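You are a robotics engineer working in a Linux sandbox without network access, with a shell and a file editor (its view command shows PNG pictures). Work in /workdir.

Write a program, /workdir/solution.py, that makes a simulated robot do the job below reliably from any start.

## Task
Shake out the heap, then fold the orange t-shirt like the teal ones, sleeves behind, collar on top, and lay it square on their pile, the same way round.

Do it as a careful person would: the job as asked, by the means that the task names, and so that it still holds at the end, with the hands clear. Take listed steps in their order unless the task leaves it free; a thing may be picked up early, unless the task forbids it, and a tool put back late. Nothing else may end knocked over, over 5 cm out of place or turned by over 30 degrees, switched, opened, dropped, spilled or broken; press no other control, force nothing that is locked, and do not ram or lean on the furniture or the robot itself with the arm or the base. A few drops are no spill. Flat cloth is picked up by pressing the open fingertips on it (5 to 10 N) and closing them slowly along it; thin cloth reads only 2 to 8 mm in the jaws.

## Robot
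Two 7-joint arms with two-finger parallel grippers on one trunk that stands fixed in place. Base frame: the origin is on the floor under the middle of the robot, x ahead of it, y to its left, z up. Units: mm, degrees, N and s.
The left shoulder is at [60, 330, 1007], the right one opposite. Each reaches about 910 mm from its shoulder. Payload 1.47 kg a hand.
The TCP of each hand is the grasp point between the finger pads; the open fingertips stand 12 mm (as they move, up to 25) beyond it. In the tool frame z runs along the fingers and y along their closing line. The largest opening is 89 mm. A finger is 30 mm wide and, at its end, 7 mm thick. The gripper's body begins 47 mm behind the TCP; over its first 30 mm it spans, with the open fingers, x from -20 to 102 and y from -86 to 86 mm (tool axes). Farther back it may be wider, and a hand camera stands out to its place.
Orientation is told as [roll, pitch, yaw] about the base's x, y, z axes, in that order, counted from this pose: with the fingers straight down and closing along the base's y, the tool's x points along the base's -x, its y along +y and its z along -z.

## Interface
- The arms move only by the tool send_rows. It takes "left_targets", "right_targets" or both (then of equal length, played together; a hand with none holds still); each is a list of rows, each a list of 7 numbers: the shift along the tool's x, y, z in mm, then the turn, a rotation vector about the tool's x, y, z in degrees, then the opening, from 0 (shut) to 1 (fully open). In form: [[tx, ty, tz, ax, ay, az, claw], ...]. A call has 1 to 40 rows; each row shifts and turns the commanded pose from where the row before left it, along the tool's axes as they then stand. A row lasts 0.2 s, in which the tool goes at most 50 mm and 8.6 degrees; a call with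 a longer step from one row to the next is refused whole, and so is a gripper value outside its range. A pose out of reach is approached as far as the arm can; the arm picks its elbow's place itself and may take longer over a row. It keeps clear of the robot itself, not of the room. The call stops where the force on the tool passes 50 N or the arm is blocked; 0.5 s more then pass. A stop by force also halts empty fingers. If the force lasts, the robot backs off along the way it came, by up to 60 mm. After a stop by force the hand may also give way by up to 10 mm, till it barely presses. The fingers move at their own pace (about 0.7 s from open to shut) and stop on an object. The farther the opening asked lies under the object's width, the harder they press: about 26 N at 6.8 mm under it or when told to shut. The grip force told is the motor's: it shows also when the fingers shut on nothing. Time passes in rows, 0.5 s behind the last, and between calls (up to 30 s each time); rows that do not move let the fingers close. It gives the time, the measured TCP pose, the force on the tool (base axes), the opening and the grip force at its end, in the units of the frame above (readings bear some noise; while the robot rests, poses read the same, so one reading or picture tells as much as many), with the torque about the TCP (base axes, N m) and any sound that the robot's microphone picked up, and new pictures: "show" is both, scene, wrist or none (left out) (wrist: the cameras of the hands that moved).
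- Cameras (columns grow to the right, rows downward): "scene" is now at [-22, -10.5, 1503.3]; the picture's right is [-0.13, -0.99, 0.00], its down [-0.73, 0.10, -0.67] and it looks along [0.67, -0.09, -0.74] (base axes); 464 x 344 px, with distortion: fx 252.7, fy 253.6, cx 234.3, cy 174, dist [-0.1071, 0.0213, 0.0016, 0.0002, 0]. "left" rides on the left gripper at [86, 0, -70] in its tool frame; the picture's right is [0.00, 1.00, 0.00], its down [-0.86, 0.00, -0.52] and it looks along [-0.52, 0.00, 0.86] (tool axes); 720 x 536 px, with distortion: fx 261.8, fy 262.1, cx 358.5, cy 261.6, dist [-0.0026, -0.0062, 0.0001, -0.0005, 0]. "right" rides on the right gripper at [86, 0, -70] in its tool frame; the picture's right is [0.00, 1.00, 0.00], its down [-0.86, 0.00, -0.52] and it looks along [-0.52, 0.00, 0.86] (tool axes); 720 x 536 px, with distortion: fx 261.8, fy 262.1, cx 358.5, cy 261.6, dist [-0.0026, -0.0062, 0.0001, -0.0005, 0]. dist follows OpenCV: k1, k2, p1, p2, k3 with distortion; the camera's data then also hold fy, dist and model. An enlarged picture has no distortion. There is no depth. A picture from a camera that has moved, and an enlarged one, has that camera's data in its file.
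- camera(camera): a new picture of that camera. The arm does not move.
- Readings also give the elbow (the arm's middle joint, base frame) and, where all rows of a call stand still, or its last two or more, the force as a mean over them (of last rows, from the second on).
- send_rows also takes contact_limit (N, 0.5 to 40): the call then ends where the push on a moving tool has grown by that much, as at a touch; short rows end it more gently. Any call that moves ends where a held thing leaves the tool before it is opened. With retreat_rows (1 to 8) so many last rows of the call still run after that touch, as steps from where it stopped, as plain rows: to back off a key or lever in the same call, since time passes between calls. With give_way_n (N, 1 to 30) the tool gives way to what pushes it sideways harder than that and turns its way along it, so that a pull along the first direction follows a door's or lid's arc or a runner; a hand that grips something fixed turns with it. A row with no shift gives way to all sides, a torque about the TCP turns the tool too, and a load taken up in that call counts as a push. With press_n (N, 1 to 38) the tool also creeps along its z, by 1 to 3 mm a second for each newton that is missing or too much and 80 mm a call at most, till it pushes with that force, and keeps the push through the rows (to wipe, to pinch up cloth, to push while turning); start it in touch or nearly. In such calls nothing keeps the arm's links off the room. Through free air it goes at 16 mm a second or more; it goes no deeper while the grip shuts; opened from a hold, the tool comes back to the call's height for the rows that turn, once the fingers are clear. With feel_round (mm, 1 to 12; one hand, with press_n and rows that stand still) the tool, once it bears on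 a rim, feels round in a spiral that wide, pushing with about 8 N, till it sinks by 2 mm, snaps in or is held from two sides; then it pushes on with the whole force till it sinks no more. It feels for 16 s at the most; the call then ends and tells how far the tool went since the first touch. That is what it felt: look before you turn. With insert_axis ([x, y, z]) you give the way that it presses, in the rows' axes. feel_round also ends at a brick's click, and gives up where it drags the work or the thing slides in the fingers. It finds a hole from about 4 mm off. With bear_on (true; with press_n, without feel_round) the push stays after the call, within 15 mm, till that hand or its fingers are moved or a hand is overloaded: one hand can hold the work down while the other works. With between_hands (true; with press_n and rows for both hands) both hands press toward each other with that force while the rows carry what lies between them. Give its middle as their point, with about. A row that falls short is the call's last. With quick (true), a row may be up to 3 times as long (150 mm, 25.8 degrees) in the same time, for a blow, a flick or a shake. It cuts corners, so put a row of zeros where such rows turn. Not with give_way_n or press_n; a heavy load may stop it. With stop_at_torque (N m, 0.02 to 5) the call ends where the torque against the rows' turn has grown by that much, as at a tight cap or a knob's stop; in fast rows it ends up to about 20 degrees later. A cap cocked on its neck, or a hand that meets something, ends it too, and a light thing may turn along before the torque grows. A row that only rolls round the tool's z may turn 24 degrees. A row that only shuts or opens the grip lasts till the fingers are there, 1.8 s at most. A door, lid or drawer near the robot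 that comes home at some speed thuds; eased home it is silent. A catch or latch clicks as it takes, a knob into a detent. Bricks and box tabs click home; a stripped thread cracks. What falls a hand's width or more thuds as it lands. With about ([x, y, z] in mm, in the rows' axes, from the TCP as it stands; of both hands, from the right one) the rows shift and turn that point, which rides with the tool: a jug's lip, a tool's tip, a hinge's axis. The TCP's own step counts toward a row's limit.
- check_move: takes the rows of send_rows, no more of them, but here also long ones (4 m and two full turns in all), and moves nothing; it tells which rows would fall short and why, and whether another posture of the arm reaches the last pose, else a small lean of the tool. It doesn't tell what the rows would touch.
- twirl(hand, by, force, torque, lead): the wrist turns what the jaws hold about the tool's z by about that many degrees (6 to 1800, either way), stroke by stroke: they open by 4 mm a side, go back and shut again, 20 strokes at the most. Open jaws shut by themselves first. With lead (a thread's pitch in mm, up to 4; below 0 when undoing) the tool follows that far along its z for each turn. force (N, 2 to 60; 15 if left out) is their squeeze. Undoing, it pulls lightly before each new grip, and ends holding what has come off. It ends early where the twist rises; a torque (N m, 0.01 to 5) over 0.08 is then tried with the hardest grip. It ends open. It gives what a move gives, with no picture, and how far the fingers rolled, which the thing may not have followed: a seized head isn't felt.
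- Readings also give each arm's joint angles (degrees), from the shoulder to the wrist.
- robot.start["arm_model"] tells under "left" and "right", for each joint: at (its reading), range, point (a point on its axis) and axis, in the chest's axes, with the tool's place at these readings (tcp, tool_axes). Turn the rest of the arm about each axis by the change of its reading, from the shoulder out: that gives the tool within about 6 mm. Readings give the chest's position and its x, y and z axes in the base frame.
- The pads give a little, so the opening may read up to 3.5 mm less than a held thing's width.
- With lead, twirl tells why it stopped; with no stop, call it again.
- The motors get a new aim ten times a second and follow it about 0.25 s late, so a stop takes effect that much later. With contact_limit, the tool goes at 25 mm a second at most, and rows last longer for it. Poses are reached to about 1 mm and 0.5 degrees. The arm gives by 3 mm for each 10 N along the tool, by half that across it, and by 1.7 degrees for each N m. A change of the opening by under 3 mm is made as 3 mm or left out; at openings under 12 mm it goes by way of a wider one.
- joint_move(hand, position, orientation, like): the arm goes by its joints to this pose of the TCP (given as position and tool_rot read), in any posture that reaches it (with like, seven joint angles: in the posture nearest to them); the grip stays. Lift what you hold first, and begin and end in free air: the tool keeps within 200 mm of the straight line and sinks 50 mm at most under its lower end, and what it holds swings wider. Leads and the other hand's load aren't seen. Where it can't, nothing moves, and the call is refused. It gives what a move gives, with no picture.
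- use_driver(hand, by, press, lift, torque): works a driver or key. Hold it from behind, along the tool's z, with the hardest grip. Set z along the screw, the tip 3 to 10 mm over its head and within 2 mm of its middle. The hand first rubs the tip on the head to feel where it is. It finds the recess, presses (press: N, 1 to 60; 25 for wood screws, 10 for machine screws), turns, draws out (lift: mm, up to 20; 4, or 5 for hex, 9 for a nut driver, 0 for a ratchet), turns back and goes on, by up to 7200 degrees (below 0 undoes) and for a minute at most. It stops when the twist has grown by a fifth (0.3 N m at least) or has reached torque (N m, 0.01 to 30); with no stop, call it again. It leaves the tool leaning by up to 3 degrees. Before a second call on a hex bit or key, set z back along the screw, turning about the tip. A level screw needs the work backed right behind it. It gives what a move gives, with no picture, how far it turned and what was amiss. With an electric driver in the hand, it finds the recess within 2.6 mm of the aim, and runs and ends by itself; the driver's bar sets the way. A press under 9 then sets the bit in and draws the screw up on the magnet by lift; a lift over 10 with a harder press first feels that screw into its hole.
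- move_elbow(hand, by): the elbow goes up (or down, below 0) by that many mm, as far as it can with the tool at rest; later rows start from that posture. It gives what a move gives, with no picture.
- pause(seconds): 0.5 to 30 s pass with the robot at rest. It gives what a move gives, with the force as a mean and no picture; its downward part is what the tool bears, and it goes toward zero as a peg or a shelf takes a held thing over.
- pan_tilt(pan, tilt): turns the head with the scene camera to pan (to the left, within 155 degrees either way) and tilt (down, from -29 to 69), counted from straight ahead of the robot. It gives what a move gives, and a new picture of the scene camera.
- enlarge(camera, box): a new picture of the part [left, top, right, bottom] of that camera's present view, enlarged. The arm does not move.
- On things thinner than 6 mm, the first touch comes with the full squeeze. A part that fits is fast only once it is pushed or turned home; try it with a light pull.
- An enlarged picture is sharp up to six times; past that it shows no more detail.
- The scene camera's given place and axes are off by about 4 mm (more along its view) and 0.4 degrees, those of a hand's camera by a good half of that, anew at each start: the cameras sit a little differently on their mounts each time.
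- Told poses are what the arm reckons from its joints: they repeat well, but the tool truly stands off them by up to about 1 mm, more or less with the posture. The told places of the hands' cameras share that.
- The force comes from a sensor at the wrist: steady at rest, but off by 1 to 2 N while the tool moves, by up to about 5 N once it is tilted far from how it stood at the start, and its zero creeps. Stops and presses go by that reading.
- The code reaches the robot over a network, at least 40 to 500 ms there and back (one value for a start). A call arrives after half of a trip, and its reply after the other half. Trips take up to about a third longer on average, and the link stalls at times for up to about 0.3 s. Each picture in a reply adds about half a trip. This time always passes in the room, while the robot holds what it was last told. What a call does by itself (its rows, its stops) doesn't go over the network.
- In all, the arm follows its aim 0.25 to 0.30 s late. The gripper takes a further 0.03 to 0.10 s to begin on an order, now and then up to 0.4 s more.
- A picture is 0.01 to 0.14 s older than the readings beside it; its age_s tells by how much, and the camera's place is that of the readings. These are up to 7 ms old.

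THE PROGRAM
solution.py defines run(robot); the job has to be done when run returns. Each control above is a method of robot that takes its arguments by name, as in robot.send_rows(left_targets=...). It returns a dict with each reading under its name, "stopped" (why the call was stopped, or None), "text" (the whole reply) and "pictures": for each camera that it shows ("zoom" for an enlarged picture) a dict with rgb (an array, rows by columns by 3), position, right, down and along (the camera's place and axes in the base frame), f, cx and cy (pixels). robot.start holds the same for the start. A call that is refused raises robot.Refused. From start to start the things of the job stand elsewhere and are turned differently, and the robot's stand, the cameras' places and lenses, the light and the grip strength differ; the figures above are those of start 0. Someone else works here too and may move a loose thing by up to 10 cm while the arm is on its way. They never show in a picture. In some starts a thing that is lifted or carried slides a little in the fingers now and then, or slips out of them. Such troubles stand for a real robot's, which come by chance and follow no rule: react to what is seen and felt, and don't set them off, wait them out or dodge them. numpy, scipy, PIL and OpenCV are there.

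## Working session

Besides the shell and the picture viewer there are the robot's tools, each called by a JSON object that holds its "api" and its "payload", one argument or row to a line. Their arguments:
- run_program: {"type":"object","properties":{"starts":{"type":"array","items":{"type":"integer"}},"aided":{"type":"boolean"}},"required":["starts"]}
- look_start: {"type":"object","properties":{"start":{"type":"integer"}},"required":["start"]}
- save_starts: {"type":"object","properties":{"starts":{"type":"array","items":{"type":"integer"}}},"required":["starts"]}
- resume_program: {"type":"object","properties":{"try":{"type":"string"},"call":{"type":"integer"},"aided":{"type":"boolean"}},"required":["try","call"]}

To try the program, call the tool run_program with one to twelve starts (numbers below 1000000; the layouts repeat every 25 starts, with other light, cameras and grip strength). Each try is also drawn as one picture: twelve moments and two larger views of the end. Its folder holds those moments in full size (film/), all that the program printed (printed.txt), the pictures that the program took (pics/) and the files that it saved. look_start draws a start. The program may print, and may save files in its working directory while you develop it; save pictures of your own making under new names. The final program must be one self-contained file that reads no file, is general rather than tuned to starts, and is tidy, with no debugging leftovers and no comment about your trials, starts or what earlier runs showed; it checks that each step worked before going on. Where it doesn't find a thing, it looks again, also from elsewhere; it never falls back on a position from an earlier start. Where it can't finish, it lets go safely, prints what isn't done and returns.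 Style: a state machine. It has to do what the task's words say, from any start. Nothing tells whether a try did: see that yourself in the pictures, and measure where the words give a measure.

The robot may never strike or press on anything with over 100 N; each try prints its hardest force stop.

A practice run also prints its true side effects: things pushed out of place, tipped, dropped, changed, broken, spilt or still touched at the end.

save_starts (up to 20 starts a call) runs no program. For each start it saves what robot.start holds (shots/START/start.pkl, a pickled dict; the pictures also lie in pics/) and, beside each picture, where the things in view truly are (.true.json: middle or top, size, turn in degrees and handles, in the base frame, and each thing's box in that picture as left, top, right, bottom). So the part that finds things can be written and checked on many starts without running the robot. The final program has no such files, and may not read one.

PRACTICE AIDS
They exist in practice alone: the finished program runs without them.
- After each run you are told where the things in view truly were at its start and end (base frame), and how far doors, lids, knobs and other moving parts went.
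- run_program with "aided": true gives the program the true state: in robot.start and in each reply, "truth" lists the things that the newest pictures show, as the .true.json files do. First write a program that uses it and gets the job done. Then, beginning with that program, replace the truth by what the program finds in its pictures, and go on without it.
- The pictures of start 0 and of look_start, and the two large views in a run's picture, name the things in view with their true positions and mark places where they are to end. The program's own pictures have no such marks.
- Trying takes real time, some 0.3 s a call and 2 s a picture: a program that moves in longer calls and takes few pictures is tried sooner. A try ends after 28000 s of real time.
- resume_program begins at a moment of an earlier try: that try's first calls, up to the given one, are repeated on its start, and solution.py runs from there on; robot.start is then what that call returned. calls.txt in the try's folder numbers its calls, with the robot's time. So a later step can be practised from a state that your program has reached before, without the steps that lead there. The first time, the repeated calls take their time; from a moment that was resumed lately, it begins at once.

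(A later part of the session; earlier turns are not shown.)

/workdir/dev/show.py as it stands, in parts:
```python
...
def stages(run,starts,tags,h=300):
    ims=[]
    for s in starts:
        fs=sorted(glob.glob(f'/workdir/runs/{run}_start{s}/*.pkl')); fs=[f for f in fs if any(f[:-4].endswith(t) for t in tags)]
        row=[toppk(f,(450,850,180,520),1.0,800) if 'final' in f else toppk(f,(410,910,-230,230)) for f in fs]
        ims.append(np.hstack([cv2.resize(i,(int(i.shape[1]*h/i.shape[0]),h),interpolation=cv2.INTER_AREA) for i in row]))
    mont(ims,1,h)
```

{"api": "run_program", "payload": {
  "starts": [0,5,7,8,10,12,14,15,1,2,3,4],
  "aided": true
}}

```text
start 0: the program ran to its end; ended at 137 s after 60 calls; force stops 0; side effects: tee pile was pushed out of place; picture: runs/011_start0/film.png
truly, at the start (base frame, mm): orange t-shirt middle [641.0, -41.0, 772.0], its own corners (two of the hem, then the upper outer ends) [[562.0, -45.0, 741.0], [634.0, -36.0, 741.0], [690.0, -139.0, 741.0], [586.0, 36.0, 741.0]], the middle of its top edge [725.0, -63.0, 745.0], 21% lying open; folded teal t-shirt middle [623.0, 356.0, 771.0], turned -92.0 degrees; folded teal t-shirt middle [633.0, 345.0, 750.0], turned -95.0 degrees
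truly, at the end (base frame, mm): orange t-shirt middle [688.0, 53.0, 749.0], its own corners (two of the hem, then the upper outer ends) [[461.0, 170.0, 748.0], [481.0, 10.0, 743.0], [802.0, -23.0, 741.0], [758.0, 226.0, 741.0]], the middle of its top edge [879.0, 8.0, 742.0], 68% lying open; washing basket middle [828.0, -340.0, 780.0], turned -168.0 degrees; folded teal t-shirt middle [636.0, 347.0, 750.0], turned -96.0 degrees

start 5: the program ran to its end; ended at 186 s after 72 calls; force stops 0; side effects: none; picture: runs/011_start5/film.png
truly, at the start (base frame, mm): orange t-shirt middle [641.0, -41.0, 772.0], its own corners (two of the hem, then the upper outer ends) [[562.0, -45.0, 741.0], [634.0, -36.0, 741.0], [690.0, -139.0, 741.0], [586.0, 36.0, 741.0]], the middle of its top edge [725.0, -63.0, 745.0], 21% lying open; folded teal t-shirt middle [635.0, 356.0, 771.0], turned -88.0 degrees; folded teal t-shirt middle [646.0, 349.0, 750.0], turned -91.0 degrees
truly, at the end (base frame, mm): orange t-shirt middle [628.0, 348.0, 795.0], its own corners (two of the hem, then the upper outer ends) [[700.0, 474.0, 779.0], [668.0, 275.0, 783.0], [690.0, 283.0, 783.0], [681.0, 346.0, 786.0]], the middle of its top edge [733.0, 355.0, 783.0], 32% lying open; folded teal t-shirt middle [635.0, 356.0, 771.0], turned -88.0 degrees; folded teal t-shirt middle [646.0, 349.0, 750.0], turned -91.0 degrees; washing basket middle [850.0, -337.0, 780.0], turned -175.0 degrees

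start 7: the program ran to its end; ended at 164 s after 69 calls; force stops 0; side effects: none; picture: runs/011_start7/film.png
truly, at the start (base frame, mm): orange t-shirt middle [641.0, -41.0, 772.0], its own corners (two of the hem, then the upper outer ends) [[562.0, -45.0, 741.0], [634.0, -36.0, 741.0], [690.0, -139.0, 741.0], [586.0, 36.0, 741.0]], the middle of its top edge [725.0, -63.0, 745.0], 21% lying open; folded teal t-shirt middle [633.0, 353.0, 771.0], turned -91.0 degrees; folded teal t-shirt middle [643.0, 343.0, 750.0], turned -94.0 degrees
truly, at the end (base frame, mm): orange t-shirt middle [626.0, 346.0, 798.0], its own corners (two of the hem, then the upper outer ends) [[723.0, 425.0, 798.0], [695.0, 287.0, 787.0], [687.0, 334.0, 794.0], [666.0, 352.0, 790.0]], the middle of its top edge [721.0, 339.0, 783.0], 29% lying open; folded teal t-shirt middle [633.0, 353.0, 771.0], turned -91.0 degrees; folded teal t-shirt middle [643.0, 343.0, 750.0], turned -94.0 degrees; washing basket middle [890.0, -333.0, 780.0], turned -177.0 degrees

start 8: the program ran to its end; ended at 175 s after 67 calls; force stops 0; side effects: none; picture: runs/011_start8/film.png
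truly, at the start (base frame, mm): orange t-shirt middle [641.0, -41.0, 772.0], its own corners (two of the hem, then the upper outer ends) [[562.0, -45.0, 741.0], [634.0, -36.0, 741.0], [690.0, -139.0, 741.0], [586.0, 36.0, 741.0]], the middle of its top edge [725.0, -63.0, 745.0], 21% lying open; folded teal t-shirt middle [605.0, 353.0, 771.0], turned -97.0 degrees; folded teal t-shirt middle [614.0, 338.0, 750.0], turned -100.0 degrees
truly, at the end (base frame, mm): orange t-shirt middle [593.0, 358.0, 798.0], its own corners (two of the hem, then the upper outer ends) [[682.0, 436.0, 798.0], [655.0, 294.0, 791.0], [617.0, 329.0, 796.0], [643.0, 373.0, 787.0]], the middle of its top edge [702.0, 338.0, 783.0], 31% lying open; folded teal t-shirt middle [605.0, 353.0, 771.0], turned -97.0 degrees; folded teal t-shirt middle [614.0, 338.0, 750.0], turned -100.0 degrees; washing basket middle [917.0, -344.0, 780.0], turned 180.0 degrees

start 10: the program ran to its end; ended at 169 s after 70 calls; force stops 0; side effects: none; picture: runs/011_start10/film.png
truly, at the start (base frame, mm): orange t-shirt middle [641.0, -41.0, 772.0], its own corners (two of the hem, then the upper outer ends) [[562.0, -45.0, 741.0], [634.0, -36.0, 741.0], [690.0, -139.0, 741.0], [586.0, 36.0, 741.0]], the middle of its top edge [725.0, -63.0, 745.0], 21% lying open
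truly, at the end (base frame, mm): orange t-shirt middle [630.0, 351.0, 798.0], its own corners (two of the hem, then the upper outer ends) [[711.0, 434.0, 788.0], [687.0, 283.0, 783.0], [689.0, 324.0, 782.0], [676.0, 367.0, 804.0]], the middle of its top edge [722.0, 357.0, 783.0], 29% lying open; folded teal t-shirt middle [634.0, 355.0, 771.0], turned -86.0 degrees; folded teal t-shirt middle [647.0, 349.0, 750.0], turned -89.0 degrees; washing basket middle [905.0, -336.0, 780.0], turned -170.0 degrees

start 12: the program ran to its end; ended at 130 s after 59 calls; force stops 0; side effects: none; picture: runs/011_start12/film.png
truly, at the start (base frame, mm): orange t-shirt middle [641.0, -41.0, 772.0], its own corners (two of the hem, then the upper outer ends) [[562.0, -45.0, 741.0], [634.0, -36.0, 741.0], [690.0, -139.0, 741.0], [586.0, 36.0, 741.0]], the middle of its top edge [725.0, -63.0, 745.0], 21% lying open; folded teal t-shirt middle [642.0, 356.0, 771.0], turned -87.0 degrees; folded teal t-shirt middle [653.0, 349.0, 750.0], turned -90.0 degrees
truly, at the end (base frame, mm): orange t-shirt middle [678.0, 53.0, 746.0], its own corners (two of the hem, then the upper outer ends) [[455.0, 174.0, 755.0], [471.0, 13.0, 742.0], [793.0, -3.0, 741.0], [754.0, 246.0, 741.0]], the middle of its top edge [871.0, 18.0, 742.0], 69% lying open; folded teal t-shirt middle [642.0, 356.0, 771.0], turned -87.0 degrees; folded teal t-shirt middle [653.0, 349.0, 750.0], turned -90.0 degrees; washing basket middle [874.0, -323.0, 780.0], turned 174.0 degrees

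start 14: the program ran to its end; ended at 143 s after 70 calls; force stops 0; side effects: none; picture: runs/011_start14/film.png
truly, at the start (base frame, mm): orange t-shirt middle [641.0, -41.0, 772.0], its own corners (two of the hem, then the upper outer ends) [[562.0, -45.0, 741.0], [634.0, -36.0, 741.0], [690.0, -139.0, 741.0], [586.0, 36.0, 741.0]], the middle of its top edge [725.0, -63.0, 745.0], 21% lying open
truly, at the end (base frame, mm): orange t-shirt middle [694.0, 48.0, 748.0], its own corners (two of the hem, then the upper outer ends) [[471.0, 157.0, 748.0], [482.0, -44.0, 742.0], [811.0, 55.0, 741.0], [750.0, 176.0, 741.0]], the middle of its top edge [886.0, 0.0, 742.0], 57% lying open; washing basket middle [855.0, -368.0, 780.0], turned 177.0 degrees; folded teal t-shirt middle [681.0, 351.0, 750.0], turned -78.0 degrees; folded teal t-shirt middle [668.0, 350.0, 771.0], turned -75.0 degrees

start 15: the program ran to its end; ended at 243 s after 98 calls; force stops 0; side effects: none; picture: runs/011_start15/film.png
truly, at the start (base frame, mm): orange t-shirt middle [641.0, -41.0, 772.0], its own corners (two of the hem, then the upper outer ends) [[562.0, -45.0, 741.0], [634.0, -36.0, 741.0], [690.0, -139.0, 741.0], [586.0, 36.0, 741.0]], the middle of its top edge [725.0, -63.0, 745.0], 21% lying open; folded teal t-shirt middle [642.0, 355.0, 771.0], turned -87.0 degrees; folded teal t-shirt middle [653.0, 349.0, 750.0], turned -90.0 degrees
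truly, at the end (base frame, mm): orange t-shirt middle [564.0, 45.0, 747.0], its own corners (two of the hem, then the upper outer ends) [[734.0, 233.0, 744.0], [753.0, -60.0, 742.0], [512.0, -178.0, 751.0], [538.0, 154.0, 757.0]], the middle of its top edge [565.0, -2.0, 749.0], 66% lying open; folded teal t-shirt middle [645.0, 362.0, 771.0], turned -90.0 degrees; folded teal t-shirt middle [653.0, 349.0, 750.0], turned -90.0 degrees

start 1: the program ran to its end; ended at 267 s after 105 calls; force stops 0; side effects: none; picture: runs/011_start1/film.png
truly, at the start (base frame, mm): orange t-shirt middle [635.0, -59.0, 772.0], its own corners (two of the hem, then the upper outer ends) [[714.0, -54.0, 741.0], [642.0, -63.0, 741.0], [586.0, 39.0, 741.0], [690.0, -136.0, 741.0]], the middle of its top edge [551.0, -37.0, 745.0], 20% lying open
truly, at the end (base frame, mm): orange t-shirt middle [602.0, 353.0, 797.0], its own corners (two of the hem, then the upper outer ends) [[691.0, 404.0, 790.0], [667.0, 318.0, 799.0], [644.0, 339.0, 800.0], [649.0, 360.0, 798.0]], the middle of its top edge [712.0, 363.0, 783.0], 29% lying open; folded teal t-shirt middle [612.0, 356.0, 771.0], turned -86.0 degrees; folded teal t-shirt middle [626.0, 351.0, 750.0], turned -89.0 degrees; washing basket middle [871.0, -318.0, 780.0], turned 176.0 degrees

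start 2: the program ran to its end; ended at 232 s after 99 calls; force stops 0; side effects: none; picture: runs/011_start2/film.png
truly, at the start (base frame, mm): orange t-shirt middle [635.0, -59.0, 772.0], its own corners (two of the hem, then the upper outer ends) [[714.0, -54.0, 741.0], [642.0, -63.0, 741.0], [586.0, 39.0, 741.0], [690.0, -136.0, 741.0]], the middle of its top edge [551.0, -37.0, 745.0], 20% lying open; folded teal t-shirt middle [643.0, 349.0, 771.0], turned -69.0 degrees; folded teal t-shirt middle [655.0, 347.0, 750.0], turned -72.0 degrees
truly, at the end (base frame, mm): orange t-shirt middle [574.0, 16.0, 747.0], its own corners (two of the hem, then the upper outer ends) [[638.0, -27.0, 742.0], [462.0, -239.0, 742.0], [731.0, -115.0, 745.0], [464.0, 249.0, 742.0]], the middle of its top edge [692.0, 139.0, 742.0], 64% lying open; folded teal t-shirt middle [643.0, 349.0, 771.0], turned -69.0 degrees; folded teal t-shirt middle [655.0, 347.0, 750.0], turned -72.0 degrees; washing basket middle [893.0, -333.0, 780.0], turned -171.0 degrees

start 3: the program ran to its end; ended at 220 s after 79 calls; force stops 0; side effects: none; picture: runs/011_start3/film.png
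truly, at the start (base frame, mm): orange t-shirt middle [635.0, -59.0, 772.0], its own corners (two of the hem, then the upper outer ends) [[714.0, -54.0, 741.0], [642.0, -63.0, 741.0], [586.0, 39.0, 741.0], [690.0, -136.0, 741.0]], the middle of its top edge [551.0, -37.0, 745.0], 20% lying open
truly, at the end (base frame, mm): orange t-shirt middle [607.0, 358.0, 797.0], its own corners (two of the hem, then the upper outer ends) [[686.0, 428.0, 786.0], [675.0, 316.0, 789.0], [658.0, 351.0, 786.0], [649.0, 367.0, 787.0]], the middle of its top edge [723.0, 355.0, 783.0], 31% lying open; folded teal t-shirt middle [619.0, 355.0, 771.0], turned -89.0 degrees; folded teal t-shirt middle [630.0, 347.0, 750.0], turned -92.0 degrees; washing basket middle [828.0, -338.0, 780.0], turned 179.0 degrees

start 4: the program ran to its end; ended at 204 s after 83 calls; force stops 0; side effects: none; picture: runs/011_start4/film.png
truly, at the start (base frame, mm): orange t-shirt middle [635.0, -59.0, 772.0], its own corners (two of the hem, then the upper outer ends) [[714.0, -54.0, 741.0], [642.0, -63.0, 741.0], [586.0, 39.0, 741.0], [690.0, -136.0, 741.0]], the middle of its top edge [551.0, -37.0, 745.0], 20% lying open
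truly, at the end (base frame, mm): orange t-shirt middle [627.0, 349.0, 803.0], its own corners (two of the hem, then the upper outer ends) [[673.0, 395.0, 786.0], [672.0, 312.0, 787.0], [672.0, 358.0, 790.0], [649.0, 390.0, 799.0]], the middle of its top edge [736.0, 337.0, 784.0], 28% lying open; folded teal t-shirt middle [642.0, 356.0, 771.0], turned -87.0 degrees; folded teal t-shirt middle [653.0, 349.0, 750.0], turned -90.0 degrees; washing basket middle [834.0, -362.0, 780.0], turned -177.0 degrees
```

```bash
cd /workdir; for s in 0 12 14 15; do echo "-------- $s"; grep -v '^#\|   T \|still\|surface_h\|find_pile\|find_ends' runs/011_start$s/log.txt | cut -c1-230; done
```

```text
-------- 0
0 {}
== survey table 741.5
   edge 450.0 lane 18.5 table 739.5 pile_top 780.5
== shake_out table 739.5
   find_hanging Hanging(depth=292.0, middle=-14.542541014879816, print_seen=False)
== look table 740.1009899991137
   find_front None
   find_hem Hem(frame=Frame(origin=array([753.62,  13.32]), along=array([-1.  ,  0.08])), width=319.0, fit=0.91695255)
== spread table 740.1009899991137
   find_hanging Hanging(depth=428.0, middle=1.0435209825997953, print_seen=False)
== look table 740.1009899991137
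   find_front Frame(origin=array([706.8,  23.2]), along=array([ 1.  , -0.01]))
   strip [-158, -161, -162, -162, -162, -162, -162, -160, -202, -219, -229, -194, -154] [163, 162, 162, 162, 161, 160, 160, 161, 185, 225, 214, 179, 145]
== tuck table 740.1009899991137
  !! ['right hand out of reach, approached as far as the arm can: row 11 (row 11: joint 5, 7 at its end (1 is at the shoulder); short by 10.0 mm and 8.0 degrees)']
== look table 740.1009899991137
  !! ['the right forearm leant on something, up to 38 N', 'stopped in row 12 (right hand): the arm was blocked; the commanded pose is now the measured one']
look: stopped in row 12 (right hand): the arm was blocked; the commanded pose is now the measured one
== recover table 740.1009899991137
  !! ['the right forearm leant on something, up to 30 N', 'stopped in row 3 (right hand): the arm was blocked; the commanded pose is now the measured one']
recover: stopped in row 3 (right hand): the arm was blocked; the commanded pose is now the measured one
== recover table 740.1009899991137
  !! ['the right forearm leant on something, up to 30 N', 'stopped in row 3 (right hand): the arm was blocked; the commanded pose is now the measured one']
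recover: stopped in row 3 (right hand): the arm was blocked; the commanded pose is now the measured one
== recover table 740.1009899991137
  !! ['the right forearm leant on something, up to 18 N', 'stopped in row 3 (right hand): the arm was blocked; the commanded pose is now the measured one']
recover: stopped in row 3 (right hand): the arm was blocked; the commanded pose is now the measured one
== recover table 740.1009899991137
  !! ['the right forearm leant on something, up to 28 N', 'stopped in row 3 (right hand): the arm was blocked; the commanded pose is now the measured one']
recover: stopped in row 3 (right hand): the arm was blocked; the commanded pose is now the measured one
== recover table 740.1009899991137
  !! ['the right forearm leant on something, up to 14 N', 'stopped in row 3 (right hand): the arm was blocked; the commanded pose is now the measured one']
recover: stopped in row 3 (right hand): the arm was blocked; the commanded pose is now the measured one
== recover table 740.1009899991137
  !! ['the right forearm leant on something, up to 27 N', 'stopped in row 3 (right hand): the arm was blocked; the commanded pose is now the measured one']
recover: stopped in row 3 (right hand): the arm was blocked; the commanded pose is now the measured one
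== recover table 740.1009899991137
  !! ['the right forearm leant on something, up to 19 N', 'stopped in row 3 (right hand): the arm was blocked; the commanded pose is now the measured one']
recover: stopped in row 3 (right hand): the arm was blocked; the commanded pose is now the measured one
== recover table 740.1009899991137
  !! ['the right forearm leant on something, up to 30 N', 'stopped in row 3 (right hand): the arm was blocked; the commanded pose is now the measured one']
recover: stopped in row 3 (right hand): the arm was blocked; the commanded pose is now the measured one
== recover table 740.1009899991137
  !! ['the right forearm leant on something, up to 16 N', 'stopped in row 3 (right hand): the arm was blocked; the commanded pose is now the measured one']
recover: stopped in row 3 (right hand): the arm was blocked; the commanded pose is now the measured one
== recover table 740.1009899991137
  !! ['the right forearm leant on something, up to 17 N', 'stopped in row 3 (right hand): the arm was blocked; the commanded pose is now the measured one']
recover: stopped in row 3 (right hand): the arm was blocked; the commanded pose is now the measured one
Not done: the shirt is shaken out, but not folded or on the pile.
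  !! ['the right forearm leant on something, up to 7 N']
-------- 12
12 {'FOLD_SPREAD': 18.0, 'STACK_SHORT': 10.0}
== survey table 733.5
   edge 449.0 lane 28.5 table 737.5 pile_top 779.5
== shake_out table 737.5
   find_hanging Hanging(depth=306.0, middle=-4.712068376068376, print_seen=False)
== look table 739.8009519233957
   find_front None
   find_hem Hem(frame=Frame(origin=array([748.09,  12.33]), along=array([-0.99,  0.11])), width=319.0, fit=0.9276758)
== spread table 739.8009519233957
   find_hanging Hanging(depth=430.0, middle=17.319658782473827, print_seen=False)
== look table 739.8009519233957
   find_front Frame(origin=array([706.67,  32.43]), along=array([ 1.  , -0.01]))
   strip [-162, -162, -162, -161, -160, -159, -159, -158, -194, -210, -225, -189, -146] [162, 162, 162, 162, 161, 161, 160, 160, 194, 228, 216, 183, 140]
== tuck table 739.8009519233957
  !! ['right hand out of reach, approached as far as the arm can: row 11 (row 11: joint 5, 7 at its end (1 is at the shoulder); short by 10.0 mm and 5.0 degrees)']
== look table 739.8009519233957
  !! ['the right forearm leant on something, up to 43 N', 'stopped in row 12 (right hand): the arm was blocked (forearm on something outside); the commanded pose is now the measured one']
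look: stopped in row 12 (right hand): the arm was blocked (forearm on something outside); the commanded pose is now the measured one
== recover table 739.8009519233957
  !! ['the right forearm leant on something, up to 34 N', 'stopped in row 3 (right hand): the arm was blocked; the commanded pose is now the measured one']
recover: stopped in row 3 (right hand): the arm was blocked; the commanded pose is now the measured one
== recover table 739.8009519233957
  !! ['the right forearm leant on something, up to 30 N', 'stopped in row 3 (right hand): the arm was blocked; the commanded pose is now the measured one']
recover: stopped in row 3 (right hand): the arm was blocked; the commanded pose is now the measured one
== recover table 739.8009519233957
  !! ['the right forearm leant on something, up to 34 N', 'stopped in row 3 (right hand): the arm was blocked (forearm on something outside); the commanded pose is now the measured one']
recover: stopped in row 3 (right hand): the arm was blocked (forearm on something outside); the commanded pose is now the measured one
== recover table 739.8009519233957
  !! ['the right forearm leant on something, up to 21 N', 'stopped in row 3 (right hand): the arm was blocked; the commanded pose is now the measured one']
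recover: stopped in row 3 (right hand): the arm was blocked; the commanded pose is now the measured one
== recover table 739.8009519233957
  !! ['the right forearm leant on something, up to 46 N', 'hardest press of base, trunk or arm so far: 34 N', 'stopped in row 3 (right hand): the arm was blocked; the commanded pose is now the measured one']
recover: stopped in row 3 (right hand): the arm was blocked; the commanded pose is now the measured one
== recover table 739.8009519233957
  !! ['the right forearm leant on something, up to 22 N', 'hardest press of base, trunk or arm so far: 34 N', 'stopped in row 3 (right hand): the arm was blocked; the commanded pose is now the measured one']
recover: stopped in row 3 (right hand): the arm was blocked; the commanded pose is now the measured one
== recover table 739.8009519233957
  !! ['the right forearm leant on something, up to 42 N', 'hardest press of base, trunk or arm so far: 34 N', 'stopped in row 4 (right hand): the arm was blocked; the commanded pose is now the measured one']
recover: stopped in row 4 (right hand): the arm was blocked; the commanded pose is now the measured one
== recover table 739.8009519233957
  !! ['the right forearm leant on something, up to 36 N', 'hardest press of base, trunk or arm so far: 34 N', 'stopped in row 3 (right hand): the arm was blocked; the commanded pose is now the measured one']
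recover: stopped in row 3 (right hand): the arm was blocked; the commanded pose is now the measured one
== recover table 739.8009519233957
  !! ['the right forearm leant on something, up to 50 N', 'hardest press of base, trunk or arm so far: 34 N', 'stopped in row 3 (right hand): the arm was blocked; the commanded pose is now the measured one']
recover: stopped in row 3 (right hand): the arm was blocked; the commanded pose is now the measured one
== recover table 739.8009519233957
  !! ['the right forearm leant on something, up to 30 N', 'hardest press of base, trunk or arm so far: 34 N', 'stopped in row 3 (right hand): the arm was blocked; the commanded pose is now the measured one']
recover: stopped in row 3 (right hand): the arm was blocked; the commanded pose is now the measured one
Not done: the shirt is shaken out, but not folded or on the pile.
  !! ['the right forearm leant on something, up to 6 N', 'hardest press of base, trunk or arm so far: 34 N']
  !! ['hardest press of base, trunk or arm so far: 34 N']
-------- 14
14 {'HEM_INSET': 30.0, 'HEM_SWEEP': 40.0, 'PEEL': 145.0}
== survey table 803.5
   edge 458.0 lane 0.0 table 759.5 pile_top 781.5
== shake_out table 759.5
   find_hanging Hanging(depth=292.0, middle=18.142698706099814, print_seen=False)
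== look table 740.2003807704602
   find_front None
   find_hem Hem(frame=Frame(origin=array([766.91, -18.09]), along=array([-0.99,  0.1 ])), width=321.0, fit=0.9121669)
== spread table 740.2003807704602
   find_hanging Hanging(depth=428.0, middle=6.869693441986806, print_seen=False)
== look table 740.2003807704602
   find_front Frame(origin=array([728.72,   3.02]), along=array([ 1.  , -0.01]))
   strip [-162, -164, -162, -162, -159, -158, -158, -157, -197, -222, -235, -195, -150] [161, 161, 162, 162, 163, 164, 164, 165, 177, 196, 187, 168, 139]
== tuck table 740.2003807704602
  !! ['right hand out of reach, approached as far as the arm can: row 13 (row 13: the arm is stretched; short by 19.0 mm and 9.0 degrees)']
  !! ['right hand out of reach, approached as far as the arm can: row 3 (row 3: the arm is stretched; short by 19.0 mm and 9.0 degrees)']
  !! ['right hand out of reach, approached as far as the arm can: row 1 (row 1: the arm is stretched; short by 3.0 mm and 7.0 degrees)']
  !! ['right hand out of reach, approached as far as the arm can: row 1 (row 1: the arm is stretched; short by 19.0 mm and 8.0 degrees)']
  !! ['right hand out of reach, approached as far as the arm can: row 1 (row 1: the arm is stretched; short by 26.0 mm and 6.0 degrees)']
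tuck: the arms cannot go that way
== recover table 740.2003807704602
  !! ['left hand out of reach, approached as far as the arm can: row 3 (row 3: the arm would meet the other arm; short by 9.0 mm and 1.0 degrees)', 'right hand out of reach, approached as far as the arm can: row 3 (row 3: the arm 
recover: stopped in row 3 (left hand): the arm was blocked (arm near the other arm); the commanded pose is now the measured one
== recover table 740.2003807704602
  !! ['left hand out of reach, approached as far as the arm can: row 1 (row 1: the arm would meet the other arm; short by 9.0 mm and 1.0 degrees)', 'right hand out of reach, approached as far as the arm can: row 1 (row 1: the arm 
  !! ['left hand out of reach, approached as far as the arm can: row 1 (row 1: the arm would meet the other arm; short by 19.0 mm and 3.0 degrees)', 'right hand out of reach, approached as far as the arm can: row 1 (row 1: the arm
recover: stopped in row 1 (left hand): the arm was blocked (arm near the other arm); the commanded pose is now the measured one
== recover table 740.2003807704602
  !! ['right hand out of reach, approached as far as the arm can: row 1 (row 1: the arm would meet the other arm; short by 15.0 mm and 8.0 degrees)']
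  !! ['left hand out of reach, approached as far as the arm can: row 1 (row 1: the arm would meet the other arm; short by 10.0 mm and 1.0 degrees)', 'right hand out of reach, approached as far as the arm can: row 1 (row 1: the arm
recover: stopped in row 1 (left hand): the arm was blocked (arm near the other arm); the commanded pose is now the measured one
== recover table 740.2003807704602
  !! ['left hand out of reach, approached as far as the arm can: row 1 (row 1: the arm would meet the other arm; short by 8.0 mm and 2.0 degrees)', 'right hand out of reach, approached as far as the arm can: row 1 (row 1: the arm 
  !! ['left hand out of reach, approached as far as the arm can: row 1 (row 1: the arm would meet the other arm; short by 13.0 mm and 2.0 degrees)', 'right hand out of reach, approached as far as the arm can: row 1 (row 1: the arm
recover: stopped in row 1 (left hand): the arm was blocked (arm near the other arm); the commanded pose is now the measured one
== recover table 740.2003807704602
  !! ['left hand out of reach, approached as far as the arm can: row 1 (row 1: the arm would meet the other arm; short by 8.0 mm and 2.0 degrees)', 'right hand out of reach, approached as far as the arm can: row 1 (row 1: the arm 
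recover: stopped in row 1 (left hand): the arm was blocked (arm near the other arm); the commanded pose is now the measured one
== recover table 740.2003807704602
  !! ['left hand out of reach, approached as far as the arm can: row 1 (row 1: the arm would meet the other arm; short by 7.0 mm and 2.0 degrees)', 'right hand out of reach, approached as far as the arm can: row 1 (row 1: the arm 
recover: stopped in row 1 (left hand): the arm was blocked (arm near the other arm); the commanded pose is now the measured one
== recover table 740.2003807704602
  !! ['left hand out of reach, approached as far as the arm can: row 1 (row 1: the arm would meet the other arm; short by 8.0 mm and 3.0 degrees)', 'right hand out of reach, approached as far as the arm can: row 1 (row 1: the arm 
recover: stopped in row 1 (left hand): the arm was blocked (arm near the other arm); the commanded pose is now the measured one
== recover table 740.2003807704602
  !! ['left hand out of reach, approached as far as the arm can: row 1 (row 1: the arm would meet the other arm; short by 7.0 mm and 3.0 degrees)', 'right hand out of reach, approached as far as the arm can: row 1 (row 1: the arm 
recover: stopped in row 1 (left hand): the arm was blocked (arm near the other arm); the commanded pose is now the measured one
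== recover table 740.2003807704602
  !! ['left hand out of reach, approached as far as the arm can: row 1 (row 1: the arm would meet the other arm; short by 7.0 mm and 3.0 degrees)', 'right hand out of reach, approached as far as the arm can: row 1 (row 1: the arm 
recover: stopped in row 1 (left hand): the arm was blocked (arm near the other arm); the commanded pose is now the measured one
== recover table 740.2003807704602
  !! ['left hand out of reach, approached as far as the arm can: row 1 (row 1: the arm would meet the other arm; short by 7.0 mm and 3.0 degrees)', 'right hand out of reach, approached as far as the arm can: row 1 (row 1: the arm 
recover: stopped in row 1 (left hand): the arm was blocked (arm near the other arm); the commanded pose is now the measured one
Not done: the shirt is shaken out, but not folded or on the pile.
  !! ['right hand out of reach, approached as far as the arm can: row 1 (row 1: the arm would meet the other arm; short by 10.0 mm and 9.0 degrees)']
  !! ['right hand out of reach, approached as far as the arm can: row 1 (row 1: the arm would meet the other arm; short by 28.0 mm and 9.0 degrees)']
  !! ['right hand out of reach, approached as far as the arm can: row 1 (row 1: the arm is stretched; short by 47.0 mm and 8.0 degrees)']
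  !! ['right hand out of reach, approached as far as the arm can: row 1 (row 1: the arm would meet the other arm; short by 47.0 mm and 8.0 degrees)']
-------- 15
15 {'TUCK_SWEEP': 6.0, 'STACK_PULL': 0.0}
== survey table 734.8
   edge 449.0 lane 13.0 table 734.8 pile_top 774.8
== shake_out table 734.8
   find_hanging Hanging(depth=292.0, middle=-14.912651492757908, print_seen=False)
== look table 740.000647308605
   find_front None
   find_hem Hem(frame=Frame(origin=array([745.86,   9.27]), along=array([-1.  ,  0.05])), width=318.0, fit=0.9263193)
== spread table 740.000647308605
  !! ['stopped in row 10 (left hand): the held thing left the tool; the commanded pose is now the measured one']
spread: no cloth in the left hand
== recover table 740.000647308605
== look table 740.000647308605
   find_front None
   find_hem Hem(frame=Frame(origin=array([647.81,  86.27]), along=array([ 0.31, -0.95])), width=268.0, fit=0.9037047)
== shake_out table 740.000647308605
   find_hanging Hanging(depth=262.0, middle=81.73770005927682, print_seen=False)
== look table 740.000647308605
   find_front None
   find_hem Hem(frame=Frame(origin=array([ 570.85, -105.6 ]), along=array([-0.01,  1.  ])), width=220.0, fit=0.8500709)
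== shake_out table 740.000647308605
   find_hanging Hanging(depth=242.0, middle=34.067709124032184, print_seen=False)
== look table 740.000647308605
   find_front None
   find_hem Hem(frame=Frame(origin=array([ 601.56, -128.85]), along=array([-0.67,  0.74])), width=269.0, fit=0.852489)
== shake_out table 740.000647308605
   find_hanging Hanging(depth=292.8600000000006, middle=-99.4212670318865, print_seen=False)
== look table 740.000647308605
   find_front None
   find_hem Hem(frame=Frame(origin=array([436.81,  15.83]), along=array([1., 0.])), width=332.0, fit=0.8490226)
== spread table 740.000647308605
  !! ['stopped in row 21 (right hand): the held thing left the tool; the commanded pose is now the measured one']
spread: no cloth in the right hand
== recover table 740.000647308605
== look table 740.000647308605
   find_front None
   find_hem Hem(frame=Frame(origin=array([646.01, -73.68]), along=array([0.24, 0.97])), width=320.0, fit=0.83593756)
== spread table 740.000647308605
   find_hanging Hanging(depth=316.0, middle=44.978065940129675, print_seen=False)
== look table 740.000647308605
dev time limit
```

```bash
cd /workdir; python3 -c "
import sys; sys.path.insert(0,'dev')
from show import *
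stages('011',[5,7,8,10,1,3,4],['spread','tuck','final'],h=260)
"
```

```text
(no output)
```

View /tmp/m.png

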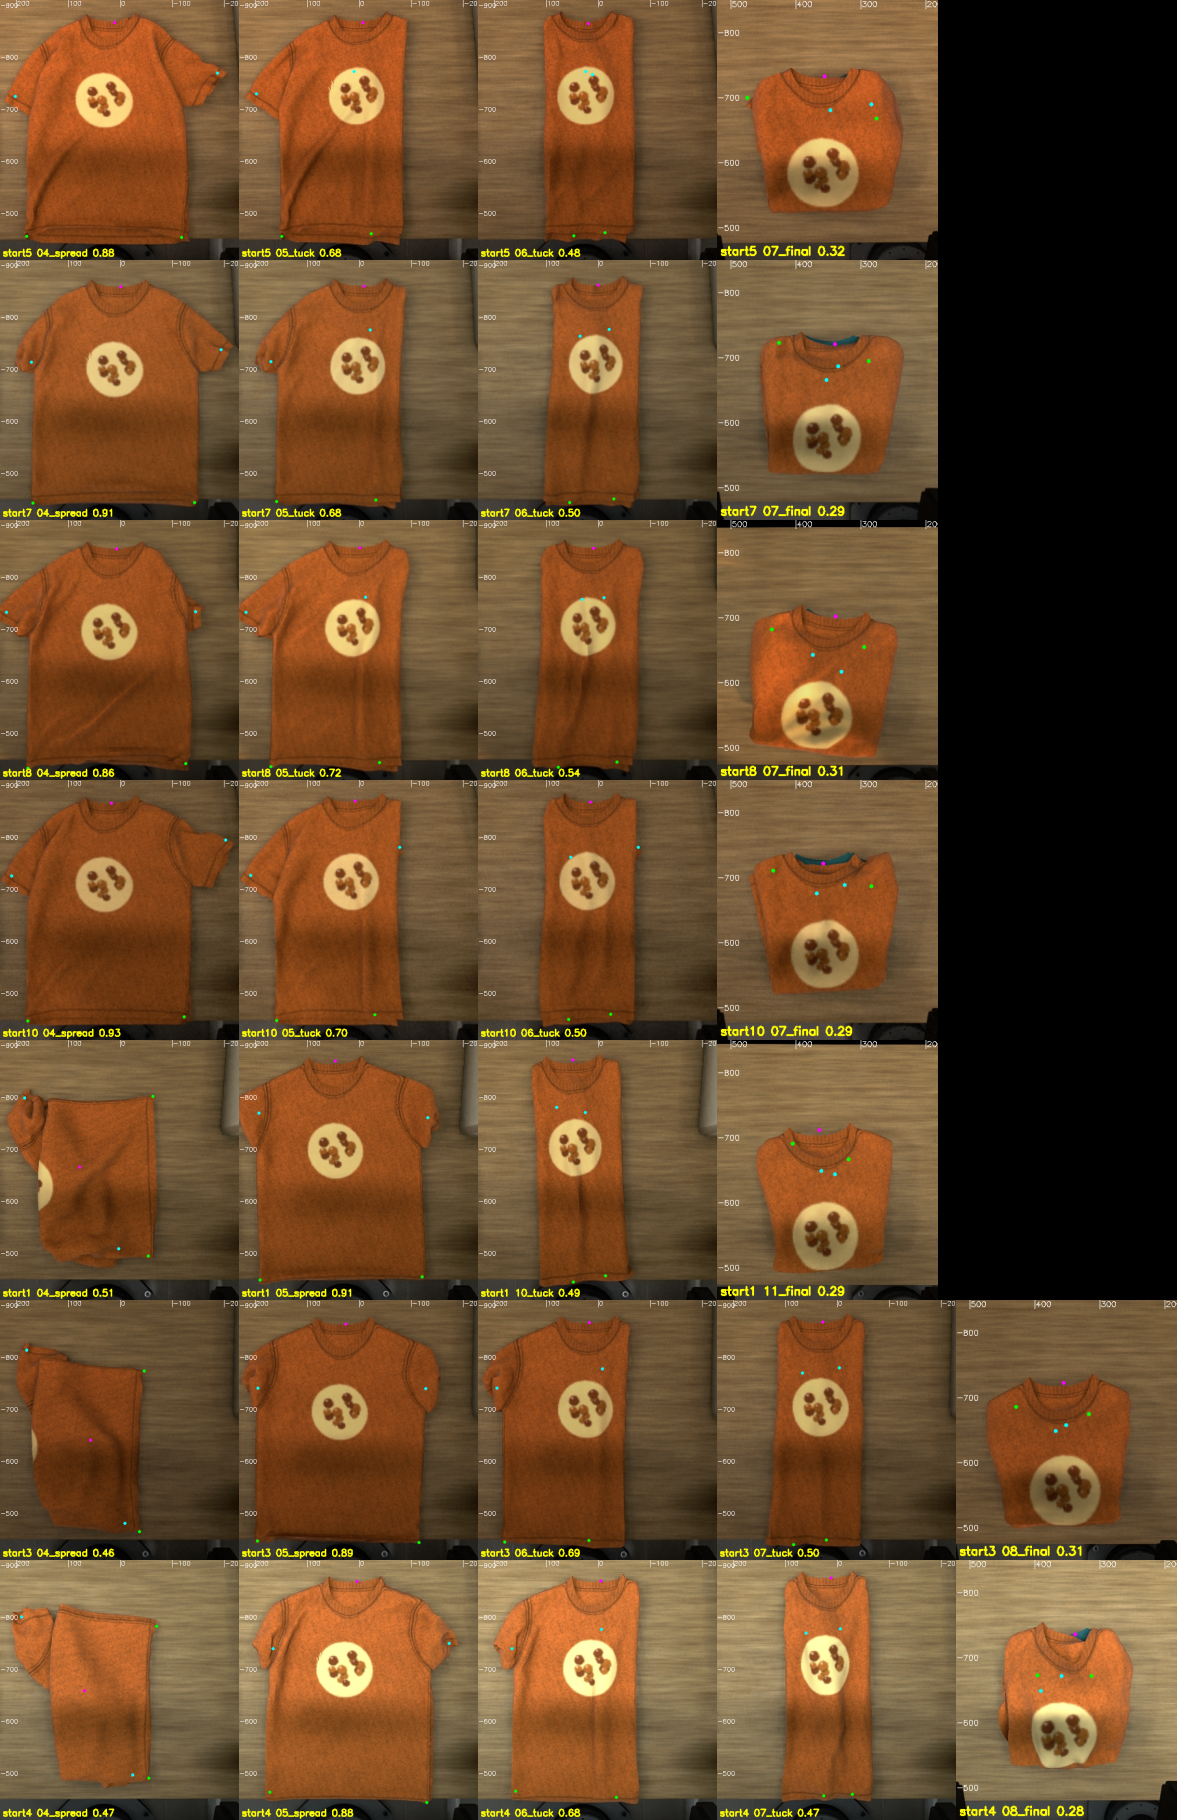

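```bash
cd /workdir; sed -n '/== tuck/,$p' runs/011_start0/log.txt | cut -c1-250 | head -40; cat runs/011_start0/calls.txt | sed -n 28,45p | cut -c1-200; cat runs/011_start0/printed.txt | tail; for s in 5 7 8 10 1 2 3 4; do echo "--- $s"; grep '!!\|^[a-z_]*: \|Not done\|The shirt\|FINAL' runs/011_start$s/log.txt | cut -c1-330; done
```

```text
== tuck table 740.1009899991137
#40 take<tuck t=100.7 w=502 l [476, -57, 836] op30.8 F[-0.2, -0.2, 0.2] e229 | r [853, -60, 838] op32.4 F[-0.3, -0.2, -0.1] e-218
     T [[448, 179, 751], [464, -127, 752], [759, -190, 741], [747, 231, 741]] [866.0, 21.0, 742.0] 0.93 765.0
   still [851.99 -59.34] 0.8 0.01
   still [476.19 -56.64] 0.79 0.0
#41 pinch<take<tuck t=103.2 w=507 l [476, -56, 753] op30.8 F[-0.3, 0.0, 0.1] e196 | r [852, -59, 757] op32.4 F[0.0, -0.2, -0.2] e-213
     T [[448, 179, 751], [464, -127, 752], [759, -190, 741], [747, 231, 741]] [866.0, 21.0, 742.0] 0.93 765.0
#42 pinch<take<tuck t=105.2 w=519 l [479, -57, 747] op30.8 F[-1.0, 0.5, 3.4] e192 | r [857, -59, 751] op30.4 F[-0.5, -0.3, 2.1] e-215
     T [[449, 179, 751], [465, -124, 754], [759, -190, 741], [747, 231, 741]] [866.0, 21.0, 742.0] 0.93 765.0
#43 pinch<take<tuck t=106.5 w=528 l [480, -58, 746] op31.2 F[-1.7, 0.5, 6.3] e192 | r [860, -58, 751] op30.8 F[-1.9, -0.3, 4.7] e-215
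     T [[449, 179, 751], [466, -124, 754], [759, -189, 741], [747, 231, 741]] [868.0, 23.0, 742.0] 0.92 765.0
#44 pinch<take<tuck t=108.2 w=541 l [481, -53, 746] op2.0 F[-0.9, -1.7, 7.0] e194 | r [863, -53, 751] op2.9 F[-0.8, -1.8, 6.7] e-213
     T [[450, 176, 748], [468, -111, 752], [774, -184, 743], [747, 231, 741]] [871.0, 16.0, 742.0] 0.91 764.0
#45 tuck t=112.5 w=579 l [472, 68, 867] op2.0 F[0.7, -0.3, -0.2] e259 | r [872, 57, 860] op2.9 F[-1.1, -0.6, -0.5] e-233
  !! ['right hand out of reach, approached as far as the arm can: row 11 (row 11: joint 5, 7 at its end (1 is at the shoulder); short by 10.0 mm and 8.0 degrees)']
     T [[458, 170, 748], [475, 52, 794], [803, -17, 746], [747, 231, 741]] [885.0, 71.0, 791.0] 0.47 873.0
#46 tuck t=116.3 w=603 l [478, -60, 756] op2.0 F[-0.2, 0.0, 0.3] e165 | r [866, -60, 762] op2.9 F[-0.2, 0.0, -0.3] e-301
     T [[460, 170, 748], [481, 8, 743], [802, -23, 741], [758, 226, 741]] [878.0, 7.0, 742.0] 0.67 776.0
#47 release<tuck t=118.5 w=614 l [477, -80, 846] op26.4 F[-0.3, -0.2, -0.4] e183 | r [865, -80, 851] op26.4 F[-0.2, -0.3, -0.4] e-327
     T [[461, 170, 748], [481, 10, 743], [802, -23, 741], [758, 226, 741]] [879.0, 8.0, 742.0] 0.68 775.0
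== look table 740.1009899991137
#48 pictures_from<pictures_from<look t=121.6 w=620 l [563, 74, 1060] op80.9 F[-0.9, -0.6, 0.9] e298 | r [656, -163, 903] op33.1 F[-0.1, -0.9, 0.2] e-387
  !! ['the right forearm leant on something, up to 38 N', 'stopped in row 12 (right hand): the arm was blocked; the commanded pose is now the measured one']
     T [[461, 170, 748], [481, 10, 743], [802, -23, 741], [758, 226, 741]] [879.0, 8.0, 742.0] 0.68 775.0
look: stopped in row 12 (right hand): the arm was blocked; the commanded pose is now the measured one
== recover table 740.1009899991137
#49 recover t=123.5 w=621 l [561, 87, 1044] op35.2 F[1.5, 1.3, -1.3] e299 | r [644, -158, 902] op36.0 F[1.2, -0.9, -0.6] e-387
  !! ['the right forearm leant on something, up to 30 N', 'stopped in row 3 (right hand): the arm was blocked; the commanded pose is now the measured one']
     T [[461, 170, 748], [481, 10, 743], [802, -23, 741], [758, 226, 741]] [879.0, 8.0, 742.0] 0.68 775.0
recover: stopped in row 3 (right hand): the arm was blocked; the commanded pose is now the measured one
== recover table 740.1009899991137
#50 recover t=124.7 w=622 l [556, 94, 1035] op35.2 F[1.1, 0.5, -1.2] e298 | r [633, -161, 905] op36.4 F[-0.4, -0.7, 0.8] e-387
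  !! ['the right forearm leant on something, up to 30 N', 'stopped in row 3 (right hand): the arm was blocked; the commanded pose is now the measured one']
     T [[461, 170, 748], [481, 10, 743], [802, -23, 741], [758, 226, 741]] [879.0, 8.0, 742.0] 0.68 775.0
recover: stopped in row 3 (right hand): the arm was blocked; the commanded pose is now the measured one
== recover table 740.1009899991137
#51 recover t=126.0 w=623 l [556, 99, 1031] op35.2 F[1.6, 1.1, -1.7] e299 | r [632, -162, 904] op36.4 F[0.9, -0.7, 0.0] e-386
  !! ['the right forearm leant on something, up to 18 N', 'stopped in row 3 (right hand): the arm was blocked; the commanded pose is now the measured one']
     T [[461, 170, 748], [481, 10, 743], [802, -23, 741], [758, 226, 741]] [879.0, 8.0, 742.0] 0.68 775.0
recover: stopped in row 3 (right hand): the arm was blocked; the commanded pose is now the measured one
28 68.4 s send_rows
29 69.8 s send_rows
30 71.1 s send_rows
31 72.8 s send_rows
32 77.0 s send_rows
33 79.5 s send_rows
34 80.8 s send_rows
35 83.2 s send_rows
36 90.0 s send_rows
37 92.5 s send_rows
38 96.5 s send_rows
39 96.9 s enlarge
40 100.7 s send_rows
41 103.2 s send_rows
42 105.2 s send_rows
43 106.5 s send_rows
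44 108.2 s send_rows
45 112.5 s send_rows
--- 5
FINAL {'name': 'orange t-shirt', 'centre': [628.0, 348.0, 795.0], 'corners': [[524.0, 435.0, 801.0], [535.0, 263.0, 806.0], [715.0, 242.0, 764.0], [718.0, 462.0, 790.0]], 'top_z': 821.0, 'own_corners': [[700.0, 474.0, 779.0], [668.0, 275.0, 783.0], [690.0, 283.0, 783.0], [681.0, 346.0, 786.0]], 'lies_open': 0.32, 'neck': [733.0,
Not done: the shirt is not square on the pile (34 mm off).
--- 7
FINAL {'name': 'orange t-shirt', 'centre': [626.0, 346.0, 798.0], 'corners': [[521.0, 273.0, 791.0], [712.0, 227.0, 786.0], [712.0, 452.0, 788.0], [530.0, 440.0, 802.0]], 'top_z': 824.0, 'own_corners': [[723.0, 425.0, 798.0], [695.0, 287.0, 787.0], [687.0, 334.0, 794.0], [666.0, 352.0, 790.0]], 'lies_open': 0.29, 'neck': [721.0,
Not done: the shirt is not square on the pile (108 mm off).
--- 8
FINAL {'name': 'orange t-shirt', 'centre': [593.0, 358.0, 798.0], 'corners': [[492.0, 273.0, 805.0], [686.0, 244.0, 797.0], [693.0, 460.0, 793.0], [509.0, 458.0, 802.0]], 'top_z': 821.0, 'own_corners': [[682.0, 436.0, 798.0], [655.0, 294.0, 791.0], [617.0, 329.0, 796.0], [643.0, 373.0, 787.0]], 'lies_open': 0.31, 'neck': [702.0,
Not done: the shirt is not square on the pile (28 mm off).
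--- 10
  !! ['right hand out of reach, approached as far as the arm can: row 14 (row 14: the arm would meet the other arm; short by 12.0 mm and 0.0 degrees)']
FINAL {'name': 'orange t-shirt', 'centre': [630.0, 351.0, 798.0], 'corners': [[521.0, 432.0, 791.0], [537.0, 262.0, 789.0], [734.0, 254.0, 796.0], [710.0, 467.0, 784.0]], 'top_z': 825.0, 'own_corners': [[711.0, 434.0, 788.0], [687.0, 283.0, 783.0], [689.0, 324.0, 782.0], [676.0, 367.0, 804.0]], 'lies_open': 0.29, 'neck': [722.0,
Not done: the shirt is not square on the pile (28 mm off).
--- 1
  !! ['left hand out of reach, approached as far as the arm can: row 14 (row 14: the arm would meet the other arm; short by 24.0 mm and 0.0 degrees)']
  !! ['left hand out of reach, approached as far as the arm can: row 1 (row 1: the arm would meet the other arm; short by 24.0 mm and 0.0 degrees)']
  !! ['left hand out of reach, approached as far as the arm can: row 1 (row 1: the arm would meet the other arm; short by 31.0 mm and 0.0 degrees)']
  !! ['left hand out of reach, approached as far as the arm can: row 1 (row 1: the arm would meet the other arm; short by 40.0 mm and 0.0 degrees)', 'stopped in row 1 (left hand): the arm was blocked (arm near the other arm); the commanded pose is now the measured one']
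tuck: stopped in row 1 (left hand): the arm was blocked (arm near the other arm); the commanded pose is now the measured one
  !! ['left hand out of reach, approached as far as the arm can: row 13 (row 13: the arm would meet the other arm; short by 18.0 mm and 0.0 degrees)']
  !! ['left hand out of reach, approached as far as the arm can: row 1 (row 1: the arm would meet the other arm; short by 19.0 mm and 0.0 degrees)']
  !! ['stopped in row 2 (left hand): the arm was blocked (arm near the other arm); the commanded pose is now the measured one']
tuck: stopped in row 2 (left hand): the arm was blocked (arm near the other arm); the commanded pose is now the measured one
  !! ['left hand out of reach, approached as far as the arm can: row 13 (row 13: the arm would meet the other arm; short by 16.0 mm and 0.0 degrees)']
  !! ['left hand out of reach, approached as far as the arm can: row 1 (row 1: the arm would meet the other arm; short by 26.0 mm and 0.0 degrees)']
  !! ['left hand out of reach, approached as far as the arm can: row 1 (row 1: the arm would meet the other arm; short by 26.0 mm and 0.0 degrees)', 'stopped in row 1 (left hand): the arm was blocked (arm near the other arm); the commanded pose is now the measured one']
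tuck: stopped in row 1 (left hand): the arm was blocked (arm near the other arm); the commanded pose is now the measured one
  !! ['left hand out of reach, approached as far as the arm can: row 13 (row 13: the arm would meet the other arm; short by 10.0 mm and 0.0 degrees)']
  !! ['left hand out of reach, approached as far as the arm can: row 1 (row 1: the arm would meet the other arm; short by 25.0 mm and 0.0 degrees)']
  !! ['right hand out of reach, approached as far as the arm can: row 11 (row 11: joint 5, 7 at its end (1 is at the shoulder); short by 9.0 mm and 8.0 degrees)']
  !! ['the right forearm leant on something, up to 58 N', 'hardest press of base, trunk or arm so far: 38 N', 'stopped in row 12 (right hand): the arm was blocked (forearm on something outside); the commanded pose is now the measured one']
look: stopped in row 12 (right hand): the arm was blocked (forearm on something outside); the commanded pose is now the measured one
  !! ['hardest press of base, trunk or arm so far: 38 N']
  !! ['hardest press of base, trunk or arm so far: 38 N']
  !! ['hardest press of base, trunk or arm so far: 38 N']
  !! ['hardest press of base, trunk or arm so far: 38 N']
  !! ['hardest press of base, trunk or arm so far: 38 N']
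  !! ['hardest press of base, trunk or arm so far: 38 N']
  !! ['hardest press of base, trunk or arm so far: 38 N']
  !! ['hardest press of base, trunk or arm so far: 38 N']
  !! ['hardest press of base, trunk or arm so far: 38 N']
  !! ['hardest press of base, trunk or arm so far: 38 N']
  !! ['hardest press of base, trunk or arm so far: 38 N']
  !! ['hardest press of base, trunk or arm so far: 38 N']
  !! ['hardest press of base, trunk or arm so far: 38 N']
  !! ['hardest press of base, trunk or arm so far: 38 N']
  !! ['hardest press of base, trunk or arm so far: 38 N']
  !! ['hardest press of base, trunk or arm so far: 38 N']
  !! ['hardest press of base, trunk or arm so far: 38 N']
  !! ['hardest press of base, trunk or arm so far: 38 N']
  !! ['hardest press of base, trunk or arm so far: 38 N']
FINAL {'name': 'orange t-shirt', 'centre': [602.0, 353.0, 797.0], 'corners': [[500.0, 436.0, 803.0], [517.0, 264.0, 789.0], [703.0, 247.0, 784.0], [691.0, 465.0, 785.0]], 'top_z': 823.0, 'own_corners': [[691.0, 404.0, 790.0], [667.0, 318.0, 799.0], [644.0, 339.0, 800.0], [649.0, 360.0, 798.0]], 'lies_open': 0.29, 'neck': [712.0,
Not done: the shirt is not square on the pile (106 mm off).
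  !! ['hardest press of base, trunk or arm so far: 38 N']
  !! ['hardest press of base, trunk or arm so far: 38 N']
--- 2
spread: no cloth in the left hand
spread: no cloth in the left hand
spread: no cloth in the left hand
spread: no cloth in the left hand
--- 3
FINAL {'name': 'orange t-shirt', 'centre': [607.0, 358.0, 797.0], 'corners': [[512.0, 439.0, 796.0], [515.0, 265.0, 793.0], [711.0, 248.0, 789.0], [697.0, 471.0, 788.0]], 'top_z': 824.0, 'own_corners': [[686.0, 428.0, 786.0], [675.0, 316.0, 789.0], [658.0, 351.0, 786.0], [649.0, 367.0, 787.0]], 'lies_open': 0.31, 'neck': [723.0,
Not done: the shirt is not square on the pile (106 mm off).
--- 4
FINAL {'name': 'orange t-shirt', 'centre': [627.0, 349.0, 803.0], 'corners': [[539.0, 273.0, 802.0], [738.0, 276.0, 804.0], [736.0, 436.0, 788.0], [539.0, 434.0, 808.0]], 'top_z': 838.0, 'own_corners': [[673.0, 395.0, 786.0], [672.0, 312.0, 787.0], [672.0, 358.0, 790.0], [649.0, 390.0, 799.0]], 'lies_open': 0.28, 'neck': [736.0,
Not done: the shirt is not square on the pile (100 mm off).
```

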